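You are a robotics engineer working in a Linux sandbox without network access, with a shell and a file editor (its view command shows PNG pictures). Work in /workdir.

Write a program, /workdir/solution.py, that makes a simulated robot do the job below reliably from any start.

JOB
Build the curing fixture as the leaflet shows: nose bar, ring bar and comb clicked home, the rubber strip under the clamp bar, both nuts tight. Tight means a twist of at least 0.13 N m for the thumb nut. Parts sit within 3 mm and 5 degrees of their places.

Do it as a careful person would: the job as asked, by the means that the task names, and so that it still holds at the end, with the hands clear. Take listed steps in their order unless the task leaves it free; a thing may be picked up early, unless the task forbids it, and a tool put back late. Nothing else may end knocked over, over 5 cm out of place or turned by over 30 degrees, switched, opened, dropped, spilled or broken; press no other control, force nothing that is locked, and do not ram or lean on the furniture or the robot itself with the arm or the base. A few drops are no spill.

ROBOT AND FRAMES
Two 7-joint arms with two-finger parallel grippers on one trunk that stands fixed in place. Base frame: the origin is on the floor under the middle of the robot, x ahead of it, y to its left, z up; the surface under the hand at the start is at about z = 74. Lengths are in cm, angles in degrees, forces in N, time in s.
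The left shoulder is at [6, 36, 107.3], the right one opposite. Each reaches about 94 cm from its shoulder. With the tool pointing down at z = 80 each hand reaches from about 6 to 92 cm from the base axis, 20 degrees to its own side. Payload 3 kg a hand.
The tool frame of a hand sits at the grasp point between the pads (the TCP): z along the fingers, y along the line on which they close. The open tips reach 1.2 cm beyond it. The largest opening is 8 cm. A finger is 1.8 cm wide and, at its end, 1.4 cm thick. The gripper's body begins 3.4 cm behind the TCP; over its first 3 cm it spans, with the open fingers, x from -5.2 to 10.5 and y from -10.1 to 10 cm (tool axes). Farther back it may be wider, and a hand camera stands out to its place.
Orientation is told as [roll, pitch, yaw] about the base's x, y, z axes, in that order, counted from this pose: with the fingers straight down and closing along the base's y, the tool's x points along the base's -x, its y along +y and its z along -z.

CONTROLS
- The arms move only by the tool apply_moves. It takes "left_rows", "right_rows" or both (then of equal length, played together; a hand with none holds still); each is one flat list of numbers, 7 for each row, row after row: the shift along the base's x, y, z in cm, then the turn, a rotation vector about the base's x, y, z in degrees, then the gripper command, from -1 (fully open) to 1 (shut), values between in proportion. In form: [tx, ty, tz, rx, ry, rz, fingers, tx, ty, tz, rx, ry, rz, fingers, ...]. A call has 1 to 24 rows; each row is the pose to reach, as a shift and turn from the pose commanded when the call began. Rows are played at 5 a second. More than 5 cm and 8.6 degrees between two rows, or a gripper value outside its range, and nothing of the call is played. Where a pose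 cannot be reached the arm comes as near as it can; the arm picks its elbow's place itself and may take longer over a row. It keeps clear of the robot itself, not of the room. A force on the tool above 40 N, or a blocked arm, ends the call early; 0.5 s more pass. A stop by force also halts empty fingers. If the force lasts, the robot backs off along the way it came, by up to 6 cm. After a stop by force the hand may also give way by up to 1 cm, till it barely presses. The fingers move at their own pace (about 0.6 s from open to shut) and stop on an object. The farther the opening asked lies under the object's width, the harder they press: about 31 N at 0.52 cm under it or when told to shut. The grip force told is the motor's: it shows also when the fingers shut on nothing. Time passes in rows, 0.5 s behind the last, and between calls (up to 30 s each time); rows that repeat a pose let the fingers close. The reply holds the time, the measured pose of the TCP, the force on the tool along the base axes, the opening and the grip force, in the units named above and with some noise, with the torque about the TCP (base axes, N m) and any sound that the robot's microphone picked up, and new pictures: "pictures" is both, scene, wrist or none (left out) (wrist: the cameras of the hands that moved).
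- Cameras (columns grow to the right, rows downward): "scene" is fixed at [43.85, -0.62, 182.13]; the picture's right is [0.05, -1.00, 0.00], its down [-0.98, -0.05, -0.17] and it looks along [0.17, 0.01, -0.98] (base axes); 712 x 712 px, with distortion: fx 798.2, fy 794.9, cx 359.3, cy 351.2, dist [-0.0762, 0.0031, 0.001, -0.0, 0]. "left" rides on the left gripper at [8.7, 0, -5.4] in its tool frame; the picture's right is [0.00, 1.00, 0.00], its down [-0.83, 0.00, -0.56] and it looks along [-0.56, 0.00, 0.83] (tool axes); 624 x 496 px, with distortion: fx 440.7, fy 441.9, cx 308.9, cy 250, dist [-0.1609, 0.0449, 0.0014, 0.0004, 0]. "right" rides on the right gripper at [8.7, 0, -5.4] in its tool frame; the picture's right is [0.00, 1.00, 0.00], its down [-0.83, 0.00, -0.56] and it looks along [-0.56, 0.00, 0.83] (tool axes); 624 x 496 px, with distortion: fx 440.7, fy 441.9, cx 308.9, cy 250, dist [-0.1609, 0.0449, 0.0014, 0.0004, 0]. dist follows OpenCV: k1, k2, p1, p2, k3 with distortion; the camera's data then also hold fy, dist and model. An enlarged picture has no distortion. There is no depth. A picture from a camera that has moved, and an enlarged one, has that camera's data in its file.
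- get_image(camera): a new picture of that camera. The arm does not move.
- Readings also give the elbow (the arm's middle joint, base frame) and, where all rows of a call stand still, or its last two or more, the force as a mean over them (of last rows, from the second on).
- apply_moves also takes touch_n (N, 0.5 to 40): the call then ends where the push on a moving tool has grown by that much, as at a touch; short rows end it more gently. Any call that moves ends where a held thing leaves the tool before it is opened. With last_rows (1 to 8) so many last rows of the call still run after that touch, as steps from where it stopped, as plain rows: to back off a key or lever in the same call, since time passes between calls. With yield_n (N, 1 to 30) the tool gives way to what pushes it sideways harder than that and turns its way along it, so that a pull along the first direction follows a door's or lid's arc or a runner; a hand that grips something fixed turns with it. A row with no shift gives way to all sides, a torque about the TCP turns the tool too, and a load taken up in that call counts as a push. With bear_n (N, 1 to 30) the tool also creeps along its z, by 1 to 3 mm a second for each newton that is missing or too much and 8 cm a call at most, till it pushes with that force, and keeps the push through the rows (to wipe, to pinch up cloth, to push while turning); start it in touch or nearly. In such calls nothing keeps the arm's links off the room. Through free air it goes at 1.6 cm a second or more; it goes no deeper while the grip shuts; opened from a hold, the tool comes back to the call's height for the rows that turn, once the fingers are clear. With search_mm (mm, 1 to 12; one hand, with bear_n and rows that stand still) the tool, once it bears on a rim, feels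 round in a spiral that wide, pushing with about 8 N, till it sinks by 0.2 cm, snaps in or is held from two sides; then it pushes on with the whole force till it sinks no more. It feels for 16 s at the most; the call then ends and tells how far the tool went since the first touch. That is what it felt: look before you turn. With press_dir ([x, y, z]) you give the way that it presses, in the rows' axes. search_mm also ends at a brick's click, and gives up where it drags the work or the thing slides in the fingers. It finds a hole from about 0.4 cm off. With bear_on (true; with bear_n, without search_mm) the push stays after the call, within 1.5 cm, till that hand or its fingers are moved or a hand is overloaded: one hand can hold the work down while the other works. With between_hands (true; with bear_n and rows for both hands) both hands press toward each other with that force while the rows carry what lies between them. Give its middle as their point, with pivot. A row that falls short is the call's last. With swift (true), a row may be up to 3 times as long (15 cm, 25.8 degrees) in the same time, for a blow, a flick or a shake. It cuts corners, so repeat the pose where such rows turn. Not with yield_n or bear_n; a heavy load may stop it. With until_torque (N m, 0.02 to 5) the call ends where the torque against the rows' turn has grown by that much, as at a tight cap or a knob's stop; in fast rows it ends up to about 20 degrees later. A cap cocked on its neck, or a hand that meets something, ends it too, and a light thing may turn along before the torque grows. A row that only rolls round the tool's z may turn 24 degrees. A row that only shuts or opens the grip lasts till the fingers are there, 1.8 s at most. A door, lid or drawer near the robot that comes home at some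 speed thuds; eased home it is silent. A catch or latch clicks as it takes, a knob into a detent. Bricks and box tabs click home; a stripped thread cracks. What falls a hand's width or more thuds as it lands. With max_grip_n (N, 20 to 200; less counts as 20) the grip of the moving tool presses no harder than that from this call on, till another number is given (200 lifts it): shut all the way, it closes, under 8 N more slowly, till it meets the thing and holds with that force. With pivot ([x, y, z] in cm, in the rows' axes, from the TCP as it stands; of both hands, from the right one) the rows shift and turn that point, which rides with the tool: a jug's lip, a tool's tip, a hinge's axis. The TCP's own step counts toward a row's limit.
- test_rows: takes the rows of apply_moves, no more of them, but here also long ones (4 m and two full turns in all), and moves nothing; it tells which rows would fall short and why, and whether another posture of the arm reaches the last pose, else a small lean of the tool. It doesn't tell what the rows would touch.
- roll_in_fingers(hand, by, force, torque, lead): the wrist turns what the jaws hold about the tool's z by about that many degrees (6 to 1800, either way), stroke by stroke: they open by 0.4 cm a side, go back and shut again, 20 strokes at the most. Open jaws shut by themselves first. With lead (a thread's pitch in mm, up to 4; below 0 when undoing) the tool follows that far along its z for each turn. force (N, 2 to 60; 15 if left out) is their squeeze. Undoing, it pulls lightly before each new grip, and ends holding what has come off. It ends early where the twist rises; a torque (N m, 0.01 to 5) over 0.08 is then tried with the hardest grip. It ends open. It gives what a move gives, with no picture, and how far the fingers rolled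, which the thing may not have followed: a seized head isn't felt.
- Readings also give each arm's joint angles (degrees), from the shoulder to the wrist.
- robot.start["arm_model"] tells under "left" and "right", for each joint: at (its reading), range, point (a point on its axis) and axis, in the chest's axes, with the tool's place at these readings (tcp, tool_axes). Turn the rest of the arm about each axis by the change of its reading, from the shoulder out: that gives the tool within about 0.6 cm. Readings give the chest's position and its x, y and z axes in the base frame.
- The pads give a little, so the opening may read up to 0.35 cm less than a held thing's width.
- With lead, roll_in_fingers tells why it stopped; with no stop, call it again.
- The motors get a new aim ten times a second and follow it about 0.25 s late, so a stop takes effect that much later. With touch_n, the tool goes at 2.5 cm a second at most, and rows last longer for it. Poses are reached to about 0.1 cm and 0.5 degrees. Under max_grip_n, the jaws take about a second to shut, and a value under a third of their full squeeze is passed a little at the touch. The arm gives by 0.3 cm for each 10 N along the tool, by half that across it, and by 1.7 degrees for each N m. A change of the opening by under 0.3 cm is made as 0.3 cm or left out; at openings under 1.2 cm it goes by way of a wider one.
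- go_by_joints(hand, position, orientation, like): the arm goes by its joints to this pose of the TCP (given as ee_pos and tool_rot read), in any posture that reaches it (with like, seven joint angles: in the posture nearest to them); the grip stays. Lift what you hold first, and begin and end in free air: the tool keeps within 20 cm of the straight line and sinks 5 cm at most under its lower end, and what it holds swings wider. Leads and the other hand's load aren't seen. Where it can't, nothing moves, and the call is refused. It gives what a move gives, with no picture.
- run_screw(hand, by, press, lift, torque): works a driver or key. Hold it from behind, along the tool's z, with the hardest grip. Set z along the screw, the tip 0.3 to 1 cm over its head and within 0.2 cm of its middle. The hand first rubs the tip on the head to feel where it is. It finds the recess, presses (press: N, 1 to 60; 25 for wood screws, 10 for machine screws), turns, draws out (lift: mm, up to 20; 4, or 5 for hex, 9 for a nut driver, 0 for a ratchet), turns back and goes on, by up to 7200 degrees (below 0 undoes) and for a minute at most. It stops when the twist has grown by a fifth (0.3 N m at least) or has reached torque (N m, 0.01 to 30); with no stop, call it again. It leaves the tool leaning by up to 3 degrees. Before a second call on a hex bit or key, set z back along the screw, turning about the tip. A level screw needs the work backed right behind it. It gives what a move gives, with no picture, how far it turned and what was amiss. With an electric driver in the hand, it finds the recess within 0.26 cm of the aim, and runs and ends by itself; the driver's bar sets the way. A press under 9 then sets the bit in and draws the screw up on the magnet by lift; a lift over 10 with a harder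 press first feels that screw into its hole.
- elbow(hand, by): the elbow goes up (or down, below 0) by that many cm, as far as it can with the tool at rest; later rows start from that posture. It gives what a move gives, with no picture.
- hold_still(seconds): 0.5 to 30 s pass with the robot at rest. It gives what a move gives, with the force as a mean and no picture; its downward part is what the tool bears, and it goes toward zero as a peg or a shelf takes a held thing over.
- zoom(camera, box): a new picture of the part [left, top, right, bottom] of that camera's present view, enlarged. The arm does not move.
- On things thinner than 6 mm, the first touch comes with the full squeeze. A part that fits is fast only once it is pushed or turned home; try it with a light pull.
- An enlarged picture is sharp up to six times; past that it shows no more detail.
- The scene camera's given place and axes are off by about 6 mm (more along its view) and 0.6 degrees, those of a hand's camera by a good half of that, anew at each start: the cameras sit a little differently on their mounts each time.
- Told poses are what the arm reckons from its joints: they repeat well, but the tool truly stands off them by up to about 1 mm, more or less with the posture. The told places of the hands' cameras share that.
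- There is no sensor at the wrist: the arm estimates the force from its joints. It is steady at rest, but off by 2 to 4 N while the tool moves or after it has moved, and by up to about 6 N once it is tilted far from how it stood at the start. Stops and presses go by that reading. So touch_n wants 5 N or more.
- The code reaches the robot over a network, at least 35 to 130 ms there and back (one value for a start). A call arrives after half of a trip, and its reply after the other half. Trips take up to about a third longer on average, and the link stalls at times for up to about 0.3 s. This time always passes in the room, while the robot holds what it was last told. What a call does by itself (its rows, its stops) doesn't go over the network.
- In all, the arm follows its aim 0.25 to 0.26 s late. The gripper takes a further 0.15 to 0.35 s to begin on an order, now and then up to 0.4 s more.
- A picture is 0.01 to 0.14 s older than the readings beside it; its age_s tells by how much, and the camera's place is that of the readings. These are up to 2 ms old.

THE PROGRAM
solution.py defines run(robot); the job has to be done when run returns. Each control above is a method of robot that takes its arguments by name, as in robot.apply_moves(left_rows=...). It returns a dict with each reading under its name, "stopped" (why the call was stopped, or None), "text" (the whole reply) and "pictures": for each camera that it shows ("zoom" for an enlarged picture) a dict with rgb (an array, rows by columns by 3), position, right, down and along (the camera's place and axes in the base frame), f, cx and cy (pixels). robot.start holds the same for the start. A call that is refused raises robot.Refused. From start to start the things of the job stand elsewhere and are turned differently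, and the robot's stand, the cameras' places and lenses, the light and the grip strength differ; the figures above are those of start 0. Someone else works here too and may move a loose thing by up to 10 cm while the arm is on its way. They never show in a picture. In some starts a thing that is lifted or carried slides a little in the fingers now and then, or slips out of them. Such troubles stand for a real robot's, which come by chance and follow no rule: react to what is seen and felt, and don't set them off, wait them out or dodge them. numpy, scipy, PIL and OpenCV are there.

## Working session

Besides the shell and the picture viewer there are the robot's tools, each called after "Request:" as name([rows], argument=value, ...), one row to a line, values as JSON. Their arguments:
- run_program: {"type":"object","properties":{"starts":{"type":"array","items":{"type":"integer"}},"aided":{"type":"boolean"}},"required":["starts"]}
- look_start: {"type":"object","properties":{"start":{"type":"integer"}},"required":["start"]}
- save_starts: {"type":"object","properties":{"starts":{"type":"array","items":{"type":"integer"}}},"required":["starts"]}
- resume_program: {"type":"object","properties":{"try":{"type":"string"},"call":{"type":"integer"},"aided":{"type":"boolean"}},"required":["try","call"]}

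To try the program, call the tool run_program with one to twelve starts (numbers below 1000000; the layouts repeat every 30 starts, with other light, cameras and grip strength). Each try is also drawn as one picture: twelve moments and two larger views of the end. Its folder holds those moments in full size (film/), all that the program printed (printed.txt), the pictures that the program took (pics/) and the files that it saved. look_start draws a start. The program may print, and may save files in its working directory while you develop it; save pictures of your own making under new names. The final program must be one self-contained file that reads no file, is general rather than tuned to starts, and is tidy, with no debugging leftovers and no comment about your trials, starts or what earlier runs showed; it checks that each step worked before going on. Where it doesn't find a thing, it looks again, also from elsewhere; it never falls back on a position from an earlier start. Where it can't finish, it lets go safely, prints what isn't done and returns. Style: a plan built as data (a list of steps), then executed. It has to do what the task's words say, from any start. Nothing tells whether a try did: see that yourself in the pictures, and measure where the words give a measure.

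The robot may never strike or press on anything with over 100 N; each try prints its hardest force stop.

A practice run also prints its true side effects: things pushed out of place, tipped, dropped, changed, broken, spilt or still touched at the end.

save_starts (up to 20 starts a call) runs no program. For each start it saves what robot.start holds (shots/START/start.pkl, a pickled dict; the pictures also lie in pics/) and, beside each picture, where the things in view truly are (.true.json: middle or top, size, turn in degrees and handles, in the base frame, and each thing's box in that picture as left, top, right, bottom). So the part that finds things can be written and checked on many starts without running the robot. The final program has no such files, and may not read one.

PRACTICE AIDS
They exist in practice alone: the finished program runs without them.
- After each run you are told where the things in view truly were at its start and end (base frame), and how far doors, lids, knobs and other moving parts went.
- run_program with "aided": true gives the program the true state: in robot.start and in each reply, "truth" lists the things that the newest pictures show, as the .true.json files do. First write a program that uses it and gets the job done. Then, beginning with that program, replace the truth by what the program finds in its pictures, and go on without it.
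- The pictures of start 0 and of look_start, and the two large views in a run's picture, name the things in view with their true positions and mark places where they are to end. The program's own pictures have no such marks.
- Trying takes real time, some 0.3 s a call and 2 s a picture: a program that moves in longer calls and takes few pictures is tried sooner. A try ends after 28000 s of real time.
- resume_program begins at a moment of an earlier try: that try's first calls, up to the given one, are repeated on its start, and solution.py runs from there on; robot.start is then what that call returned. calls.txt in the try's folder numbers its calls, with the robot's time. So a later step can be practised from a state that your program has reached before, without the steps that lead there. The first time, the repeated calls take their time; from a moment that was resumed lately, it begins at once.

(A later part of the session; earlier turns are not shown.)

```bash
cd /workdir; cat src/e_arms.py src/f_place.py
```

```text
# ---------------------------------------------------------------- the arms

HANDS = ("left", "right")
SIDE = {"left": 1, "right": -1}
TIPS = 1.2              # the finger tips reach this far beyond the TCP
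HALF_FINGER = 0.9       # half a finger's width
UPPER_ARM, FOREARM = 32.7, 39.3
CAMERA = shift(8.7, 0, -5.4) @ turn(y=-34.25) @ turn(z=90)
HAND_POINTS = np.vstack([box_points((-2.5, -10.2, -10.8), (2.5, 10.2, -3.4), 1.0),
                         box_points((-5.2, -3.0, -8.0), (-2.5, 3.0, -4.4), 1.0),
                         box_points((2.5, -2.8, -8.2), (11.0, 2.8, -4.8), 1.0),
                         box_points((-6.0, -6.0, -33.0), (6.0, 6.0, -11.0), 3.0)])


def other(hand):
    return "left" if hand == "right" else "right"


def shoulder(hand):
    return np.array([6.0, 36.0 * SIDE[hand], 107.3])


def bearing(hand, point):
    """Direction from the shoulder to the point, seen from above."""
    x, y = (np.asarray(point)[:2] - shoulder(hand)[:2])
    return np.degrees(np.arctan2(y, x))


def easy_yaw(hand, point):
    """The tool's yaw there with the last joint in the middle of its range."""
    return bearing(hand, point) - 45 * SIDE[hand]


def swivel(hand, tool):
    """How far the last joint stands from the middle of its range."""
    _, _, z, w = Rotation.from_matrix((tool @ DOWN)[:3, :3]).as_quat()
    return wrap(np.degrees(2 * np.arctan2(z, w)) - easy_yaw(hand, tool[:3, 3]))


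def wrist(hand, tool):
    """The way from the shoulder to the wrist."""
    way = carry(tool, (0, 0, -20.7)) - shoulder(hand)
    return way - 8.8 * unit(way - (way @ tool[:3, 2]) * tool[:3, 2])


def stretch(hand, tool):
    return np.linalg.norm(wrist(hand, tool))


def wrist_bend(hand, tool):
    """By how much the tool points more steeply down than the forearm, with the elbow up."""
    way, span = wrist(hand, tool), stretch(hand, tool)
    cosine = np.clip((FOREARM ** 2 + span ** 2 - UPPER_ARM ** 2) / (2 * FOREARM * span), -1, 1)
    forearm = 78 + np.degrees(np.arcsin(way[2] / span) - np.arccos(cosine))
    return forearm - np.degrees(np.arctan2(unit(way[:2]) @ tool[:2, 2], -tool[2, 2]))


def comfortable(hand, tool):
    return stretch(hand, tool) < 70.3 and abs(swivel(hand, tool)) < 140 and wrist_bend(hand, tool) > -8


def leaning(lean):
    """The tool leaning toward its camera's side by this angle, with the tips' lowest edge at height 0."""
    return shift(z=HALF_FINGER * abs(np.sin(np.radians(lean)))) @ turn(y=-lean) @ DOWN @ shift(z=-TIPS)


def viewpoint(point, yaw, pitch, distance):
    """The tool's pose with its camera aimed at the point."""
    camera = turn(z=yaw) @ turn(y=pitch) @ DOWN @ CAMERA
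    camera[:3, 3] = np.array(point) - distance * camera[:3, 2]
    return camera @ inverse(CAMERA)


def between(a, b, step, angle):
    """Poses from a (left out) to b, no farther apart than `step` cm and `angle` degrees."""
    distance, swing = difference(a, b)
    count = max(1, int(np.ceil(max(distance / step, swing / angle))))
    vector = rotation_vector(inverse(a) @ b)
    return [shift(*(b - a)[:3, 3] * k / count) @ a @ turn(*vector * k / count) for k in range(1, count + 1)]


def sweep(hand, a, b):
    """Poses from a to b that turn the way round that the wrist can go."""
    yaws = [easy_yaw(hand, pose[:3, 3]) + swivel(hand, pose) for pose in (a, b)]
    tilts = [turn(z=-yaw) @ shift(*-pose[:3, 3]) @ pose for yaw, pose in zip(yaws, (a, b))]
    tilt = rotation_vector(inverse(tilts[0]) @ tilts[1])
    count = int(max(difference(a, b)[0] / 3.2, np.hypot(yaws[1] - yaws[0], np.linalg.norm(tilt)) / 6.5)) + 1
    return [shift(*(a + t * (b - a))[:3, 3]) @ turn(z=yaws[0] + t * (yaws[1] - yaws[0])) @ tilts[0] @ turn(*t * tilt)
            for t in np.linspace(0, 1, count + 1)]


def finger_solids(tool, opening):
    solids = []
    for s in (-1, 1):
        solids.append((tool @ shift(0, s * (opening / 2 + 0.68), 0.25), np.array([0.95, 0.7, 0.95])))
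        solids.append((tool @ shift(0, s * (opening / 2 + 1.4), -2.0), np.array([1.15, 1.15, 1.4])))
    return solids


def outline(opening, load=None):
    """Points all over a hand and its load, in the tool's frame."""
    solids = finger_solids(np.eye(4), opening) + ([(load.pose, load.size / 2)] if load else [])
    return np.vstack([HAND_POINTS] + [carry(pose, box_points(-half, half, 0.45)) for pose, half in solids])


def headroom(heights, points, tool):
    """How far the tool could sink before one of its points meets something."""
    placed = carry(tool, points)
    return np.min(placed[:, 2] - heights[cells(placed)])


class Arms:
    """The robot's controls, in terms of poses."""

    def __init__(self, robot):
        self.robot = robot
        self.reading = robot.start
        self.aim = {hand: self.pose(hand) for hand in HANDS}
        self.asked = dict.fromkeys(HANDS, 8.0)          # opening of the fingers
        self.mount = dict.fromkeys(HANDS, np.eye(4))    # correction of the told camera place
        self.load = dict.fromkeys(HANDS)                # a Thing, with its pose in the tool's frame
        self.dropped = []                               # Things, with the poses that they were last held at
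        self.latched = 0                                # clicks heard, less catches heard to let go

    def pose(self, hand):
        pose = shift(*self.reading[f"{hand}_ee_pos"])
        pose[:3, :3] = Rotation.from_euler("xyz", self.reading[f"{hand}_tool_rot"], degrees=True).as_matrix()
        return pose @ DOWN

    def opening(self, hand):
        return self.reading[f"{hand}_width"]

    def push(self, hand):
        """The upward force on the tool."""
        return self.reading[f"{hand}_force"][2]

    def torque(self, hand):
        """The torque on the tool about the vertical."""
        return self.reading[f"{hand}_wrist_torque"][2]

    def call(self, control, **arguments):
        reply = getattr(self.robot, control)(**arguments)
        if "left_ee_pos" in reply:
            self.reading = reply
        heard = str(reply.get("heard"))
        self.latched = max(0, self.latched + heard.count("snap") - heard.count("pop"))
        return reply

    def rows(self, hand, poses):
        start = self.aim[hand]
        fingers = np.clip(1 - self.asked[hand] / 4, -1, 1)
        return {f"{hand}_rows": [float(v) for pose in poses
                                 for v in (*(pose - start)[:3, 3], *rotation_vector(pose @ inverse(start)), fingers)]}

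    def reaches(self, hand, poses):
        picks = np.unique(np.linspace(0, len(poses) - 1, 24).round().astype(int))
        return "fall short" not in self.call("test_rows", **self.rows(hand, [poses[k] for k in picks]))["text"]

    def play(self, hand, poses, **options):
        """One call; afterwards the aim is where the arm was sent, or where it stopped."""
        reply = self.call("apply_moves", **self.rows(hand, poses), **options)
        distance, angle = difference(poses[-1], self.pose(hand))
        astray = reply["stopped"] or "bear_n" in options or distance > 0.25 or angle > 1.0
        self.aim[hand] = self.pose(hand) if astray else poses[-1]
        if self.load[hand] and self.opening(hand) < 0.4:
            self.dropped.append(self.unload(hand))
            raise Trouble(f"the {self.dropped[-1].kind.name} slipped out of the {hand} hand")
        if reply["stopped"] and not options:
            raise Trouble(f"the {hand} arm was stopped: {reply['stopped']}")
        return reply

    def move(self, hand, *targets, step=3.5, **options):
        """Straight from target to target; tells whether one of the options ended it early."""
        poses = [self.aim[hand]]
        for target in targets:
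            poses += between(poses[-1], target, step, 7.0)
        return any(self.play(hand, poses[k:k + 24], **options)["stopped"] for k in range(1, len(poses), 24))

    def rise(self, hand, height):
        self.move(hand, shift(z=height) @ self.aim[hand], step=2.0)

    def settle(self, hand, target):
        """Goes to the target and takes out what the arm's friction leaves over."""
        self.move(hand, target, step=1.0)
        for _ in range(2):
            distance, angle = difference(self.pose(hand), target)
            if distance < 0.05 and angle < 0.35:
                return
            self.aim[hand] = self.pose(hand)
            self.move(hand, target)
        if difference(self.pose(hand), target)[0] > 0.3:
            raise Trouble(f"the {hand} hand does not get to its place")

    def descend(self, hand, target):
        """Goes down to a target where nothing should be in the way."""
        if self.move(hand, target, step=0.5, touch_n=9):
            raise Trouble(f"the {hand} hand met something on its way down")

    def bear_down(self, hand, top, force):
        """Presses with the tool from this pose on, harder by degrees, up to this force or till something snaps in."""
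        latched = self.latched
        self.move(hand, shift(z=1.2) @ top, step=0.7)
        self.move(hand, shift(z=-0.015 * force) @ top, step=0.3)
        for _ in range(14):
            if self.latched > latched or self.push(hand) > force:
                break
            self.rise(hand, -0.12)

    def set_fingers(self, hand, opening):
        self.asked[hand] = opening
        self.play(hand, [self.aim[hand]] * 3)

    def grip(self, hand, width, under=0.4):
        self.set_fingers(hand, 0)
        if not max(0.5, width - under) < self.opening(hand) < width + under / 2:
            raise Trouble(f"the {hand} hand shut to {self.opening(hand)} cm on a part of {width:.1f} cm")

    def unload(self, hand):
        """What was held, with its pose in the base frame."""
        thing, self.load[hand] = self.load[hand], None
        thing.pose = self.pose(hand) @ thing.pose
        return thing

    def release(self, hand, play):
        thing = self.unload(hand)
        self.set_fingers(hand, self.opening(hand) + play)
        return thing

    def spin(self, hand, **arguments):
        """Rolls what lies between the fingers, then lifts the hand and turns the wrist back the way it came."""
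        before = self.reading[f"{hand}_joint angles"][6]
        reply = self.call("roll_in_fingers", hand=hand, **arguments)
        self.aim[hand], self.asked[hand] = self.pose(hand), self.opening(hand)
        self.rise(hand, 3)
        wound = SIDE[hand] * (self.reading[f"{hand}_joint angles"][6] - before)
        self.move(hand, *(self.aim[hand] @ turn(z=wound * share) for share in (0.5, 1)))
        return reply

    def lift_elbow(self, hand):
        """Brings an elbow that has drifted to the side back up over the arm."""
        for _ in range(2):
            tool = self.pose(hand)
            across = turn(z=bearing(hand, carry(tool, (0, 0, -20.7))))[:3, 1]
            if tool[2, 2] < -0.7 and abs(across @ (self.reading[f"{hand}_elbow"] - shoulder(hand))) > 6:
                self.call("elbow", hand=hand, by=20)

    def unwind(self, hand):
        """Takes out the twist that the first and third joint can build up against each other."""
        if abs(self.reading[f"{hand}_joint angles"][0]) > 30:
            self.call("go_by_joints", hand=hand, position=self.reading[f"{hand}_ee_pos"],
                      orientation=self.reading[f"{hand}_tool_rot"], like=[0, 0, 0, 125, 0, 55, 0])
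            self.aim[hand] = self.pose(hand)

    def free_hand(self, point):
        """The hand to look at a point with: the nearer one, unless it is full and the other will do."""
        hand = "left" if point[1] > 0 else "right"
        return other(hand) if self.load[hand] and abs(point[1]) < 16 and point[0] < 66 else hand

    def load_solids(self, hand):
        load = self.load[hand]
        return [(self.pose(hand) @ load.pose, load.size / 2 + 0.08)] if load else []

    def look(self, hand, points=None, past_load=False):
        """A picture from the hand's camera, enlarged round the points if there are any."""
        if points is None:
            picture = self.call("get_image", camera=hand)["pictures"][hand]
        else:
            whole = View(self.robot.start["pictures"][hand], self.mount[hand])
            whole.pose = self.pose(hand) @ CAMERA @ self.mount[hand]
            pixels = np.clip(whole.project(points), 0, whole.size)
            middle = (pixels.min(0) + pixels.max(0)) / 2
            half = np.maximum(np.ptp(pixels, axis=0) / 2, 55)
            box = np.clip([middle - half, middle + half], 0, whole.size).ravel()
            picture = self.call("zoom", camera=hand, box=[int(v) for v in box])["pictures"]["zoom"]
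        hiding = finger_solids(self.pose(hand), self.opening(hand)) + (self.load_solids(hand) if past_load else [])
        return View(picture, self.mount[hand], hiding)


# ---------------------------------------------------------------- getting about and looking

PARKED = {hand: shift(58, 37 * SIDE[hand], 104) @ DOWN for hand in HANDS}
LOOKOUTS = ((50, 22), (78, 30), (78, 8), (50, 0), (50, -24), (78, -34), (78, -10))
MORE_LOOKOUTS = ((64, -14), (66, -36), (52, -36), (48, -12), (48, 12), (52, 38), (66, 38), (64, 14))
CLEARANCE = 1.6         # of a travelling hand over what it passes
GOOD_FIT = 0.5          # share of a shape's edges that a picture has to show


class Workplace:
    """Moves the hands over the bench and keeps track of what lies on it."""

    def __init__(self, robot):
        self.arms = Arms(robot)
        self.bench = Bench()

    def route(self, hand, goal):
        """Poses from over the hand to over the goal that clear all things; round the leaflet if need be."""
        arms = self.arms
        heights = widened(self.bench.heights(), 1.8)
        points = outline(max(arms.asked[hand], arms.opening(hand)), arms.load[hand])
        ends = [arms.aim[hand], goal]
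        drawn_back = [shift(x=min(0, 54 - pose[0, 3])) @ pose for pose in ends]
        routes = []
        for detour, stops in ((0, ends), (3, [ends[0], *drawn_back, ends[1]])):
            poses = [pose for a, b in zip(stops, stops[1:]) for pose in sweep(hand, a, b)]
            floor = max(pose[2, 3] - headroom(heights, points, pose) for pose in poses) + CLEARANCE
            cost = max(floor, min(pose[2, 3] for pose in ends)) + detour
            routes.append((cost, [at_height(pose, max(pose[2, 3], floor)) for pose in poses]))
        return min(routes, key=lambda route: route[0])[1]

    def travel(self, hand, goal, alone=True):
        arms = self.arms
        if alone:
            self.park(other(hand))
        poses = self.route(hand, goal)
        for stage in (poses[:1], poses, [goal]):
            if len(stage) > 1 or difference(arms.aim[hand], stage[0])[0] > 0.05:
                arms.move(hand, *stage)
        arms.lift_elbow(hand)
        distance, angle = difference(arms.pose(hand), goal)
        if distance > 1.0 or angle > 4:
            raise Trouble(f"the {hand} hand does not get where it was sent")

    def park(self, hand):
        if difference(self.arms.aim[hand], PARKED[hand])[0] > 1.5:
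            self.travel(hand, PARKED[hand], alone=False)
            self.arms.unwind(hand)

    def look_over(self, x, y):
        """Studies the bench round this point from high up."""
        x, y = np.clip(x, 48, 80), np.clip(y, -36, 38)
        arms, hand = self.arms, self.arms.free_hand((x, y))
        self.travel(hand, viewpoint((x, y, BENCH), 0, np.interp(x, (50, 78), (20, 5)), 44))
        self.bench.study(arms.look(hand, past_load=True), hand, lambda points: arms.look(hand, points, past_load=True))

    def trace(self, kind, x, y):
        """Looks at the things round this point from three sides, for a part that lies on or against others."""
        arms, plate, point = self.arms, self.plate(), np.array([x, y, BENCH + 2])
        heights, points = widened(self.bench.heights(), 1.8), outline(8.0)
        posts = {hand: [tool for swing in range(-120, 121, 20)
                        if comfortable(hand, tool := viewpoint(point, easy_yaw(hand, point) + swing, 0, 27))
                        and headroom(heights, points, tool) > CLEARANCE] for hand in HANDS}
        hand = max(HANDS, key=lambda hand: len(posts[hand]) + SIDE[hand] * y / 10)
        if len(posts[hand]) < 3:
            return
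        views, arms.asked[hand] = [], 8.0
        for k in (0, len(posts[hand]) // 2, -1):
            self.travel(hand, posts[hand][k])
            views.append(arms.look(hand, corners(shift(*point), np.array([11, 11, 2]))))
        plate.pose = fit_pose(views, plate.shape, plate.pose, [0.2, 0.2, 0, 0, 0, 1], reaches=(0.25, 0.15, 0.08))
        self.bench.trace(views, kind, x, y)

    def survey(self):
        for place in LOOKOUTS:
            self.look_over(*place)
        for kind in KINDS:
            self.locate(kind)

    def searches(self, kind):
        """The ways to look for a thing, each (action, arguments): first where it was last, then all over."""
        last = [thing.pose[:2, 3] for thing in self.bench.of_kind(kind) if not thing.sure]
        yield from ((self.look_over, place) for place in last)
        if kind is not PLATE:
            yield from ((self.trace, (kind, *place)) for place in last + [self.plate().pose[:2, 3]])
        yield from ((self.look_over, place) for place in MORE_LOOKOUTS + LOOKOUTS)
        if kind is not PLATE:
            yield from ((self.trace, (kind, *thing.pose[:2, 3])) for thing in self.bench.things())

    def locate(self, kind):
        """All loose things of this kind, fallen ones first."""
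        bench, searches = self.bench, self.searches(kind)
        count = kind.count - sum(seat.kind is kind for seat in bench.mounted)
        while len(found := [thing for thing in bench.of_kind(kind) if thing.sure]) < count:
            action, arguments = next(searches, (None, ()))
            if not action:
                raise Trouble(f"the {kind.name} is nowhere to be seen")
            action(*arguments)
        bench.parts = [part for part in bench.parts if part.sure or part.kind is not kind]
        return sorted(found, key=lambda thing: not thing.fallen)

    def plate(self):
        return self.locate(PLATE)[0]

    def sight(self, view, thing, span, blockers=()):
        """Corrects the pose of a thing on the bench from a close view."""
        pose, thing.score = fit_resting(view, thing, span, blockers)
        thing.sure = thing.score > GOOD_FIT
        if not thing.sure:
            raise Trouble(f"the {thing.kind.name} is not where it was")
        thing.pose = pose

    def sight_plate(self, hand, view):
        """The plate's exact pose in a close view."""
        plate, blockers = self.bench.plate, self.arms.load_solids(hand)
        self.sight(view, plate, 0.75, blockers)
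        for seat in plate.mounted:
            blockers += seat.kind.shape.placed_solids(plate.pose @ seat.pose(seat.foot), 0.04)
        exact = fit_pose([view], PLATE.shape, plate.pose, [1, 1, 0.05, 0.1, 0.1, 3], blockers, (0.12, 0.08, 0.05))
        plate.pose = level(exact, plate.resting_height)
        return exact

    def calibrate(self, hand):
        """Finds how the hand's camera truly sits, from views of the plate from all round."""
        arms, plate = self.arms, self.plate()
        views, seen = [], []
        for swing, pitch, aside in ((85, 0, 0), (0, 20, 7), (0, 20, -7), (-85, 0, 0)):
            middle = plate.pose[:3, 3]
            posts = [viewpoint(middle, easy_yaw(hand, middle) + swing * share, pitch, 23) @ shift(y=aside)
                     for share in (1, 0.75, 0.5, 0.25)]
            self.travel(hand, next((post for post in posts if comfortable(hand, post)), posts[-1]))
            view = arms.look(hand, corners(plate.pose, plate.size / 2 + 1.5))
            pose = fit_plate(view, plate, 2.1)
            plate.sure = support([view], plate.shape, pose) > GOOD_FIT
            if not plate.sure:
                raise Trouble("the plate is not where it was")
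            views.append(view)
            seen.append(inverse(view.told) @ pose)
        plate.pose, arms.mount[hand] = fit_mount(views, seen, plate)
```

```bash
cd /workdir; cat src/g_handle.py
```

```text
# ---------------------------------------------------------------- handling loose things

WORK_SITE = np.array([49.0, 0.0])   # where both hands work at ease
LOOK_HEIGHT = 8.5                   # of the hand over its grip, for a close look
LEANS = (0, 15, -15, -28, -40)      # of the tool, toward its camera
FINGER_ROOM = 1.4                   # by which the fingers open wider than a thing
PUSH_GAP = 0.55                     # between the fingers and a thing, before a push


def grip_pose(thing, yaw=0, lean=0):
    """The tool's pose in the frame of the thing that it takes."""
    height = (0.25 if thing.roll or thing.fallen else thing.kind.grip_height) - thing.size[2] / 2
    return shift(0, POCKET_Y * (thing.kind is PLATE), height) @ turn(z=yaw) @ leaning(lean)


def grips(thing):
    """The ways to take a thing, each (cost, pose of the tool).

    A nut on its rim is taken with a steep lean, so that leaning the other way stands it up.
    """
    yaws = range(0, 360, 20) if thing.round else (90, 270) if thing.on_rim else (0, 180)
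    places = (0,) if thing.kind in (NUT, PLATE) else (0, -1.5, 1.5, -2.8, 2.8, -3.6, 3.6)
    depth = thing.size[2] / 2 - carry(grip_pose(thing), (0, 0, TIPS))[2]
    raises = (0,) if thing.kind is PLATE else np.arange(0, depth - 0.27, 0.25)
    for yaw, along, lean, higher in itertools.product(yaws, places, LEANS, raises):
        cost = 10 - abs(lean + 13) / 3 if thing.on_rim else 10 * bool(along or lean) + abs(along) + abs(lean) / 6
        spot = thing.pose @ shift(along)
        yield cost + 8 * higher, level(spot, spot[2, 3] + higher) @ grip_pose(thing, yaw, lean)


def pushes(thing, side, along):
    """The ways to set the shut fingers behind a thing, to push it toward this side of its own; each (cost, tool)."""
    depth = thing.size[0] if thing.round else np.abs(turn(z=side)[:3, 0]) @ thing.size
    back = thing.pose @ shift(along) @ turn(z=side) @ shift(x=-depth / 2, z=-0.5 if thing.kind is PLATE else -0.25)
    back, hand_points = level(back, max(back[2, 3], BENCH + 0.2)), outline(0.0)
    for yaw, lean in itertools.product(range(0, 360, 15), (*LEANS, 25)):
        tool = turn(z=yaw) @ leaning(lean)
        points = carry(tool, hand_points)
        standoff = PUSH_GAP + points[points[:, 2] < 1.5, 0].max()
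        yield abs(wrap(yaw, 90)) / 12 + abs(lean) / 8, back @ shift(x=-standoff) @ tool


def shoved(thing, along, way):
    """Where a thing ends that is pushed this way; pushed off its middle, it swings about a point on the other side."""
    if not along:
        return shift(*way) @ thing.pose
    pivot = thing.pose @ shift(-thing.size[0] ** 2 / 12 / along)
    x, y, _ = carry(inverse(pivot), carry(thing.pose, (along, 0, 0)) + way)
    return pivot @ turn(z=np.degrees(np.arctan(y / x))) @ inverse(pivot) @ thing.pose


def strain(hand, tool):
    return abs(swivel(hand, tool)) / 60 + max(0, stretch(hand, tool) - 55) / 5 + max(0, 15 - wrist_bend(hand, tool)) / 8


@dataclass
class Push:
    thing: Thing
    way: np.ndarray
    end: np.ndarray     # the pose that the thing should have afterwards
    hand: str
    tool: np.ndarray


def free(heights, points, tool, needed=0.1):
    """Whether the hand can come down to this pose."""
    return all(headroom(heights, points, tool @ shift(z=-back)) > needed for back in (0, 3, LOOK_HEIGHT))


def fit_across(view, load, pose, reaches):
    """The pose of a held thing, corrected at its height only."""
    return fit_pose([view], load.shape, pose, [0.5, 0.1, 0, 0, 0, not load.round], reaches=reaches)


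def fit_freely(view, load, pose):
    return fit_pose([view], load.shape, pose, [0.3, 0.03, 0.3, 0.5, 2, 0.3 * (not load.round)], reaches=(0.08, 0.05, 0.05))


def held_squarely(load):
    return load.sure and abs(load.pose[0, 3]) < 0.7 and load.pose[2, 2] < -0.9985


class Handler(Workplace):
    """Picks things up, turns them over and puts them down."""

    def __init__(self, robot):
        super().__init__(robot)
        self.site = shift(*WORK_SITE)   # where the plate is to stand
        self.failed = []                # poses of the tool at which a grip or a push came to nothing

    def holder(self):
        return next((hand for hand in HANDS if self.arms.load[hand]), None)

    def effort(self, hand, tool):
        """What speaks against a pose of the tool: the arm's strain, and earlier failures there."""
        return strain(hand, tool) + 6 * sum(np.abs(tool - pose).max() < 0.3 for pose in self.failed)

    def cheapest(self, options, fits, hands=HANDS):
        """Of the options, each (cost, tool), the cheapest that fits and is within reach, as (hand, tool)."""
        ranked = [(cost + self.effort(hand, tool), hand, tool)
                  for cost, tool in options if fits(tool) for hand in hands if comfortable(hand, tool)]
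        return min(ranked, key=lambda option: option[0])[1:] if ranked else None

    def choose_grip(self, thing, others):
        """The hand, the tool's pose and the opening to take a thing with; a tight fit only where no other will do."""
        surroundings = self.bench.surroundings()
        for margin, opening in ((0.45, thing.width + FINGER_ROOM), (0.1, thing.width + 0.8)):
            heights, points = stacked(surroundings, others, margin), np.vstack([outline(opening), outline(thing.width)])
            if choice := self.cheapest(grips(thing), lambda tool: free(heights, points, tool)):
                return *choice, opening
        return None

    def approach(self, thing, hand, tool, opening):
        """Has a close look at the thing and goes down to the tool's pose beside it; gives that in the thing's frame."""
        arms = self.arms
        if thing.round and not thing.fallen:
            thing.pose = shift(*thing.pose[:3, 3]) @ turn(z=heading(tool @ DOWN))
        grip = inverse(thing.pose) @ tool
        arms.asked[hand] = 8.0
        self.travel(hand, tool @ shift(z=-LOOK_HEIGHT))
        if not thing.fallen:
            view = arms.look(hand, corners(thing.pose, thing.size / 2 + 1.6))
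            self.sight(view, thing, 1.2)
            rivals = [Thing(COMB, thing.pose, roll) for roll in COMB.rolls if thing.kind is COMB and roll != thing.roll]
            rival = identify(view, [replace(rival, pose=level(rival.pose, rival.resting_height)) for rival in rivals])
            if rival and rival.score > thing.score:
                self.bench.note(rival)
                raise Trouble("the comb lies otherwise than it seemed from afar")
        thing.sure = False
        arms.asked[hand] = opening
        arms.move(hand, thing.pose @ grip @ shift(z=-3), step=1.5)
        arms.descend(hand, thing.pose @ grip)
        arms.settle(hand, thing.pose @ grip)
        return grip

    def pick(self, *things):
        """Lifts the first of the things that the fingers get at, or else makes room at the first."""
        for thing in things:
            if choice := self.choose_grip(thing, self.bench.others(thing)):
                hand, tool, _ = choice
                self.failed.append(tool)
                self.take(hand, thing, self.approach(thing, *choice))
                self.failed.pop()
                self.bench.remove(thing)
                return self.arms.rise(hand, 2.5)
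        self.make_room(things[0])

    def take(self, hand, thing, grip):
        """Shuts the fingers, which centre the thing, and notes how it sits between them."""
        arms = self.arms
        arms.grip(hand, thing.width, 1.2 if thing.fallen else 0.4)
        tool = arms.pose(hand)
        pose = at_height(tool @ inverse(grip), thing.pose[2, 3])
        load = arms.load[hand] = Thing(thing.kind, inverse(tool) @ pose, thing.roll, mounted=thing.mounted, sure=False)
        if thing.fallen or thing.on_rim:
            return
        view = arms.look(hand)
        pose = fit_across(view, load, pose, (0.25, 0.15, 0.08, 0.05))
        seen = fit_freely(view, load, pose)
        load.pose, load.in_view = inverse(tool) @ pose, (inverse(view.pose) @ pose, inverse(view.pose) @ seen)
        load.sure = support([view], load.shape, seen) > GOOD_FIT
        if load.kind.striped and load.roll % 180 == 0:
            load.roll = 0 if shows_stripes(view, load.size, seen) else 180

    def sight_load(self, hand, view):
        """Corrects the pose of the load from a view; raises where it has slid too far in the fingers."""
        load, tool = self.arms.load[hand], self.arms.pose(hand)
        pose, first_seen = (view.pose @ pose for pose in load.in_view)
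        sunk = search_pose(view, load.shape, first_seen @ shift(z=-0.4), grid(z=(0.4, 0.03)), 0.03)
        fits = [fit_freely(view, load, start) for start in (first_seen, sunk)]
        stayed, slid = (support([view], load.shape, fit) for fit in fits)
        seen = fits[int(slid > stayed + 0.05)]
        if np.any(np.abs(offset(first_seen, seen)[::2]) > (0.1, 0.15, 1.5)):
            pose = seen @ inverse(first_seen) @ pose
        load.pose = inverse(tool) @ fit_across(view, load, pose, (0.08, 0.05))
        load.sure = max(stayed, slid) > GOOD_FIT
        if not held_squarely(load):
            raise Trouble(f"the {load.kind.name} has slid in the fingers")

    def free_spot(self, hand, keep_free):
        """A pose of the tool that sets its load down flat in the open, where either hand can take it again."""
        arms = self.arms
        load = arms.load[hand]
        room, from_tall = (field[::8, ::8] for field in self.bench.room(self.bench.things()))
        spots = GROUND[::8, ::8, :2]
        from_plate = np.linalg.norm(spots - keep_free, axis=2)
        cost = (np.linalg.norm(spots - arms.aim[hand][:2, 3], axis=2) / 10 + np.linalg.norm(spots - WORK_SITE, axis=2) / 5
                + 2 * np.maximum(0, 18 - from_plate) + np.maximum(0, 16 - from_tall) + 3 * np.maximum(0, 7 - room))
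        cost[(room < load.size[0] / 2 + 0.8) | (from_plate < 15)] = np.inf
        upright = load.pose @ turn(x=90 * load.on_rim)
        lean = max(range(-44, 19), key=lambda lean: abs((leaning(lean) @ upright)[2, 2]))
        heights, points = self.bench.heights(), outline(arms.opening(hand) + FINGER_ROOM, load)
        lowest = carry(leaning(lean), points)[:, 2].min()
        best = [index for index in zip(*np.unravel_index(np.argsort(cost, axis=None)[:40], cost.shape)) if cost[index] < np.inf]
        options = [(cost[index], shift(*spots[index], BENCH - lowest) @ turn(z=yaw) @ leaning(lean))
                   for index in best for yaw in range(0, 360, 30)]
        choice = self.cheapest(options, lambda tool: free(heights, points, tool, -0.05), [hand])
        if not choice:
            raise Trouble(f"there is no free spot for the {load.kind.name}")
        return choice[1]

    def put_down(self, hand, tool):
        """Lowers the load toward this pose of the tool till it touches the bench, and lets go."""
        arms = self.arms
        self.travel(hand, shift(z=2.5) @ tool)
        arms.move(hand, shift(z=-0.15) @ tool, step=0.3, touch_n=8)
        thing = arms.release(hand, FINGER_ROOM)
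        thing.pose, thing.sure = level(thing.pose, thing.resting_height), thing.sure and thing.pose[2, 2] > 0.99
        self.bench.note(thing)
        arms.rise(hand, 4)

    def put_aside(self, hand, keep_free=None):
        keep_free = self.plate().pose[:2, 3] if keep_free is None else keep_free
        self.put_down(hand, self.free_spot(hand, keep_free))

    def open_pushes(self, pushed):
        """The pushes on a thing that run into nothing, best first."""
        bench, points = self.bench, outline(0.0)
        around = stacked(bench.surroundings(), bench.others(pushed), 0.3)
        heights = stacked(around, [pushed], 0.3)
        foot = BENCH + 2 if pushed.kind is PLATE else corners(pushed.pose, pushed.size / 2)[:, 2].min()
        blocked = bench.unsafe() | (around > foot + 0.3)
        places = [(side, 0) for side in range(0, 360, 30 if pushed.round else 90)]
        if pushed.kind not in (NUT, PLATE):
            places += itertools.product((90, 270), (-2.8, 2.8))
        options = []
        for side, along in places:
            starts = [start for start in pushes(pushed, side, along) if free(heights, points, start[1])]
            slants, lengths = (0,) if pushed.round or along else (0, -25, 25), (2, 3.5) if along else (3, 6, 10)
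            for slant, length in itertools.product(slants, lengths):
                way = length * turn(z=heading(pushed.pose @ turn(z=side)) + slant)[:3, 0]
                cost = (3 * (side % 180 == 0 and not pushed.round) + abs(slant) / 10 + abs(length - 6) / 2
                        + apart(shoved(pushed, along, way), shift(*WORK_SITE)) / 4)
                options.append((cost, along, way, starts))
        for _, along, way, starts in sorted(options, key=lambda option: option[0]):
            path = [way * share for share in np.linspace(0, 1.1, 8)]
            overlaps = [np.sum(blocked & footprint(shoved(pushed, along, step), pushed.size / 2)) for step in path]
            if max(overlaps) < overlaps[0] + 5 and (choice := self.cheapest(
                    starts, lambda tool: all(headroom(around, points, shift(*step) @ tool) > 0.1 for step in path))):
                yield Push(pushed, way, shoved(pushed, along, way), *choice)

    def choose_push(self, thing):
        """A push on the thing or a neighbour after which it can be gripped, or else one that brings it nearer."""
        near = sorted(self.bench.things(), key=lambda each: apart(each.pose, thing.pose))
        site, nearer = shift(*WORK_SITE), []
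        for pushed in (each for each in near if apart(each.pose, thing.pose) < 14):
            for push in self.open_pushes(pushed):
                moved = replace(pushed, pose=push.end)
                others = [moved if each is pushed else each for each in self.bench.others(thing)]
                if self.choose_grip(moved if pushed is thing else thing, others):
                    return push
                if pushed.kind is not PLATE and apart(push.end, site) < apart(pushed.pose, site) - 0.3:
                    nearer.append(push)
        if not nearer:
            raise Trouble(f"the fingers do not get at the {thing.kind.name}")
        return nearer[0]

    def make_room(self, thing):
        """Pushes a thing that cannot be gripped where it lies, or its neighbour, into the open with the finger tips."""
        arms = self.arms
        try:
            push = self.choose_push(thing)
            hand, gap = push.hand, PUSH_GAP * unit(push.way)
            self.failed.append(push.tool)
            self.approach(push.thing, hand, push.tool, 0.0)
            arms.move(hand, shift(*push.way + gap) @ arms.aim[hand], step=0.5, touch_n=12)
            push.thing.pose = push.end
            arms.move(hand, shift(*-gap) @ arms.aim[hand])
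            arms.rise(hand, 5)
        finally:
            thing.sure = False

    def searches(self, kind):
        """When all looking has failed, the plate is pushed aside: the part may have slid under it."""
        yield from super().searches(kind)
        if kind is not PLATE:
            place = self.plate().pose[:2, 3]
            yield self.make_room, [Thing(kind, shift(*place, BENCH + kind.size[2] / 2), fallen=True)]
            yield self.look_over, place
            yield self.trace, (kind, *place)

    def roll_over(self, hand):
        """Turns the load a quarter about its length: the other hand takes its end, rolls, and gives it back."""
        arms, helper, side = self.arms, other(hand), SIDE[hand]
        load = arms.load[hand]
        self.travel(hand, shift(47, self.plate().pose[1, 3] + 20 * side, 92.5) @ turn(z=-90 * side) @ DOWN)
        self.sight_load(hand, arms.look(hand))
        middle = carry(arms.pose(hand), load.pose[:3, 3])
        end = shift(*middle) @ shift(y=-side * (load.size[0] / 2 - 0.4)) @ turn(x=90 * side) @ DOWN
        arms.asked[helper] = load.size[2] + 1.9
        elbow_in = shift(56, -26 * side, 92) @ DOWN     # by way of this pose the helper's elbow does not swing out
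        self.travel(helper, elbow_in, alone=False)
        self.travel(helper, end @ shift(z=-8), alone=False)
        try:
            arms.move(helper, end @ shift(z=-3))
            arms.descend(helper, end)
            arms.settle(helper, end)
            arms.grip(helper, load.size[2])
            part = arms.release(hand, 2.3)
            quarter = 90 if part.roll < 0 else -90
            rolled = end @ turn(z=quarter * np.sign(part.pose[:3, 0] @ end[:3, 2]))
            part.roll = int(wrap(part.roll + quarter))
            arms.load[helper] = Thing(part.kind, inverse(rolled) @ part.pose, part.roll, sure=False)
            arms.move(helper, rolled)
            view = arms.look(hand)
            hiding = finger_solids(arms.pose(helper), arms.opening(helper))
            part.pose = fit_pose([view], part.shape, part.pose, [0.2, 0.2, 0.2, 1, 1, 1], hiding)
            part.pose = level(part.pose, part.pose[2, 3])
            grip = grip_pose(part, 0 if part.pose[:3, 0] @ arms.aim[hand][:3, 0] < 0 else 180)
            arms.settle(hand, part.pose @ grip)
            self.take(hand, part, grip)
            arms.load[helper] = None
        finally:
            if not arms.load[helper]:
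                arms.set_fingers(helper, 3.5)
            arms.move(helper, arms.aim[helper] @ shift(z=-9), end @ shift(z=-9))
            self.travel(helper, elbow_in, alone=False)

    def fetch(self, kind):
        """Ends with one hand holding a part of this kind upright by its middle, and tells which."""
        for _ in range(12):
            hand = self.holder()
            load = hand and self.arms.load[hand]
            if not load:
                self.pick(*self.locate(kind))
            elif load.kind is not kind or not held_squarely(load):
                self.put_aside(hand)
            elif load.roll:
                self.roll_over(hand)
            else:
                return hand
        raise Trouble(f"the {kind.name} cannot be got into a good grip")

    def choose_site(self):
        """Where the plate should stand, and the parts that lie in its way there."""
        plate, parts = self.bench.plate, self.bench.parts
        room, from_tall = self.bench.room([])
        spots = GROUND[..., :2]
        farther = np.max([np.linalg.norm(spots - shoulder(hand)[:2], axis=2) for hand in HANDS], axis=0)
        outside = np.maximum(0, np.abs(spots - (51, 0)) - (5, 9)).sum(2) + np.maximum(0, farther - 62)
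        cost = (np.linalg.norm(spots - WORK_SITE, axis=2) / 4 + 5 * outside
                + 3 * np.maximum(0, 19 - from_tall) + 10 * np.maximum(0, 9.5 - room))
        body = np.ones(np.int32(plate.size[:2] / CELL) | 1, np.uint8)
        gaps = [distance_to(cv2.dilate(footprint(part.pose, part.size / 2).astype(np.uint8), body) > 0) for part in parts]
        for gap in gaps:
            cost += 6 * (gap < 3) + np.maximum(0, 7 - gap) / 3
        best = np.unravel_index(cost.argmin(), cost.shape)
        site = shift(*spots[best], plate.resting_height)
        return site, [part for part, gap in zip(parts, gaps) if gap[best] < 3]

    def place_plate(self):
        """Stands the plate square before the robot, where both hands get at it from all sides."""
        for _ in range(16):
            hand = self.holder()
            load = hand and self.arms.load[hand]
            if not load:
                for kind in KINDS:
                    self.locate(kind)
                plate = self.plate()
                self.site, in_the_way = self.choose_site()
                if apart(plate.pose, self.site) < 3 and abs(wrap(heading(plate.pose), 180)) < 20:
                    return
                self.pick(*in_the_way or [plate])
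            elif load.kind is PLATE:
                tools = [self.site @ turn(z=yaw) @ inverse(load.pose) for yaw in (0, 180)]
                self.put_down(hand, min(tools, key=lambda tool: strain(hand, tool)))
            else:
                self.put_aside(hand, self.site[:2, 3])
        raise Trouble("the plate cannot be brought to a free place")
```

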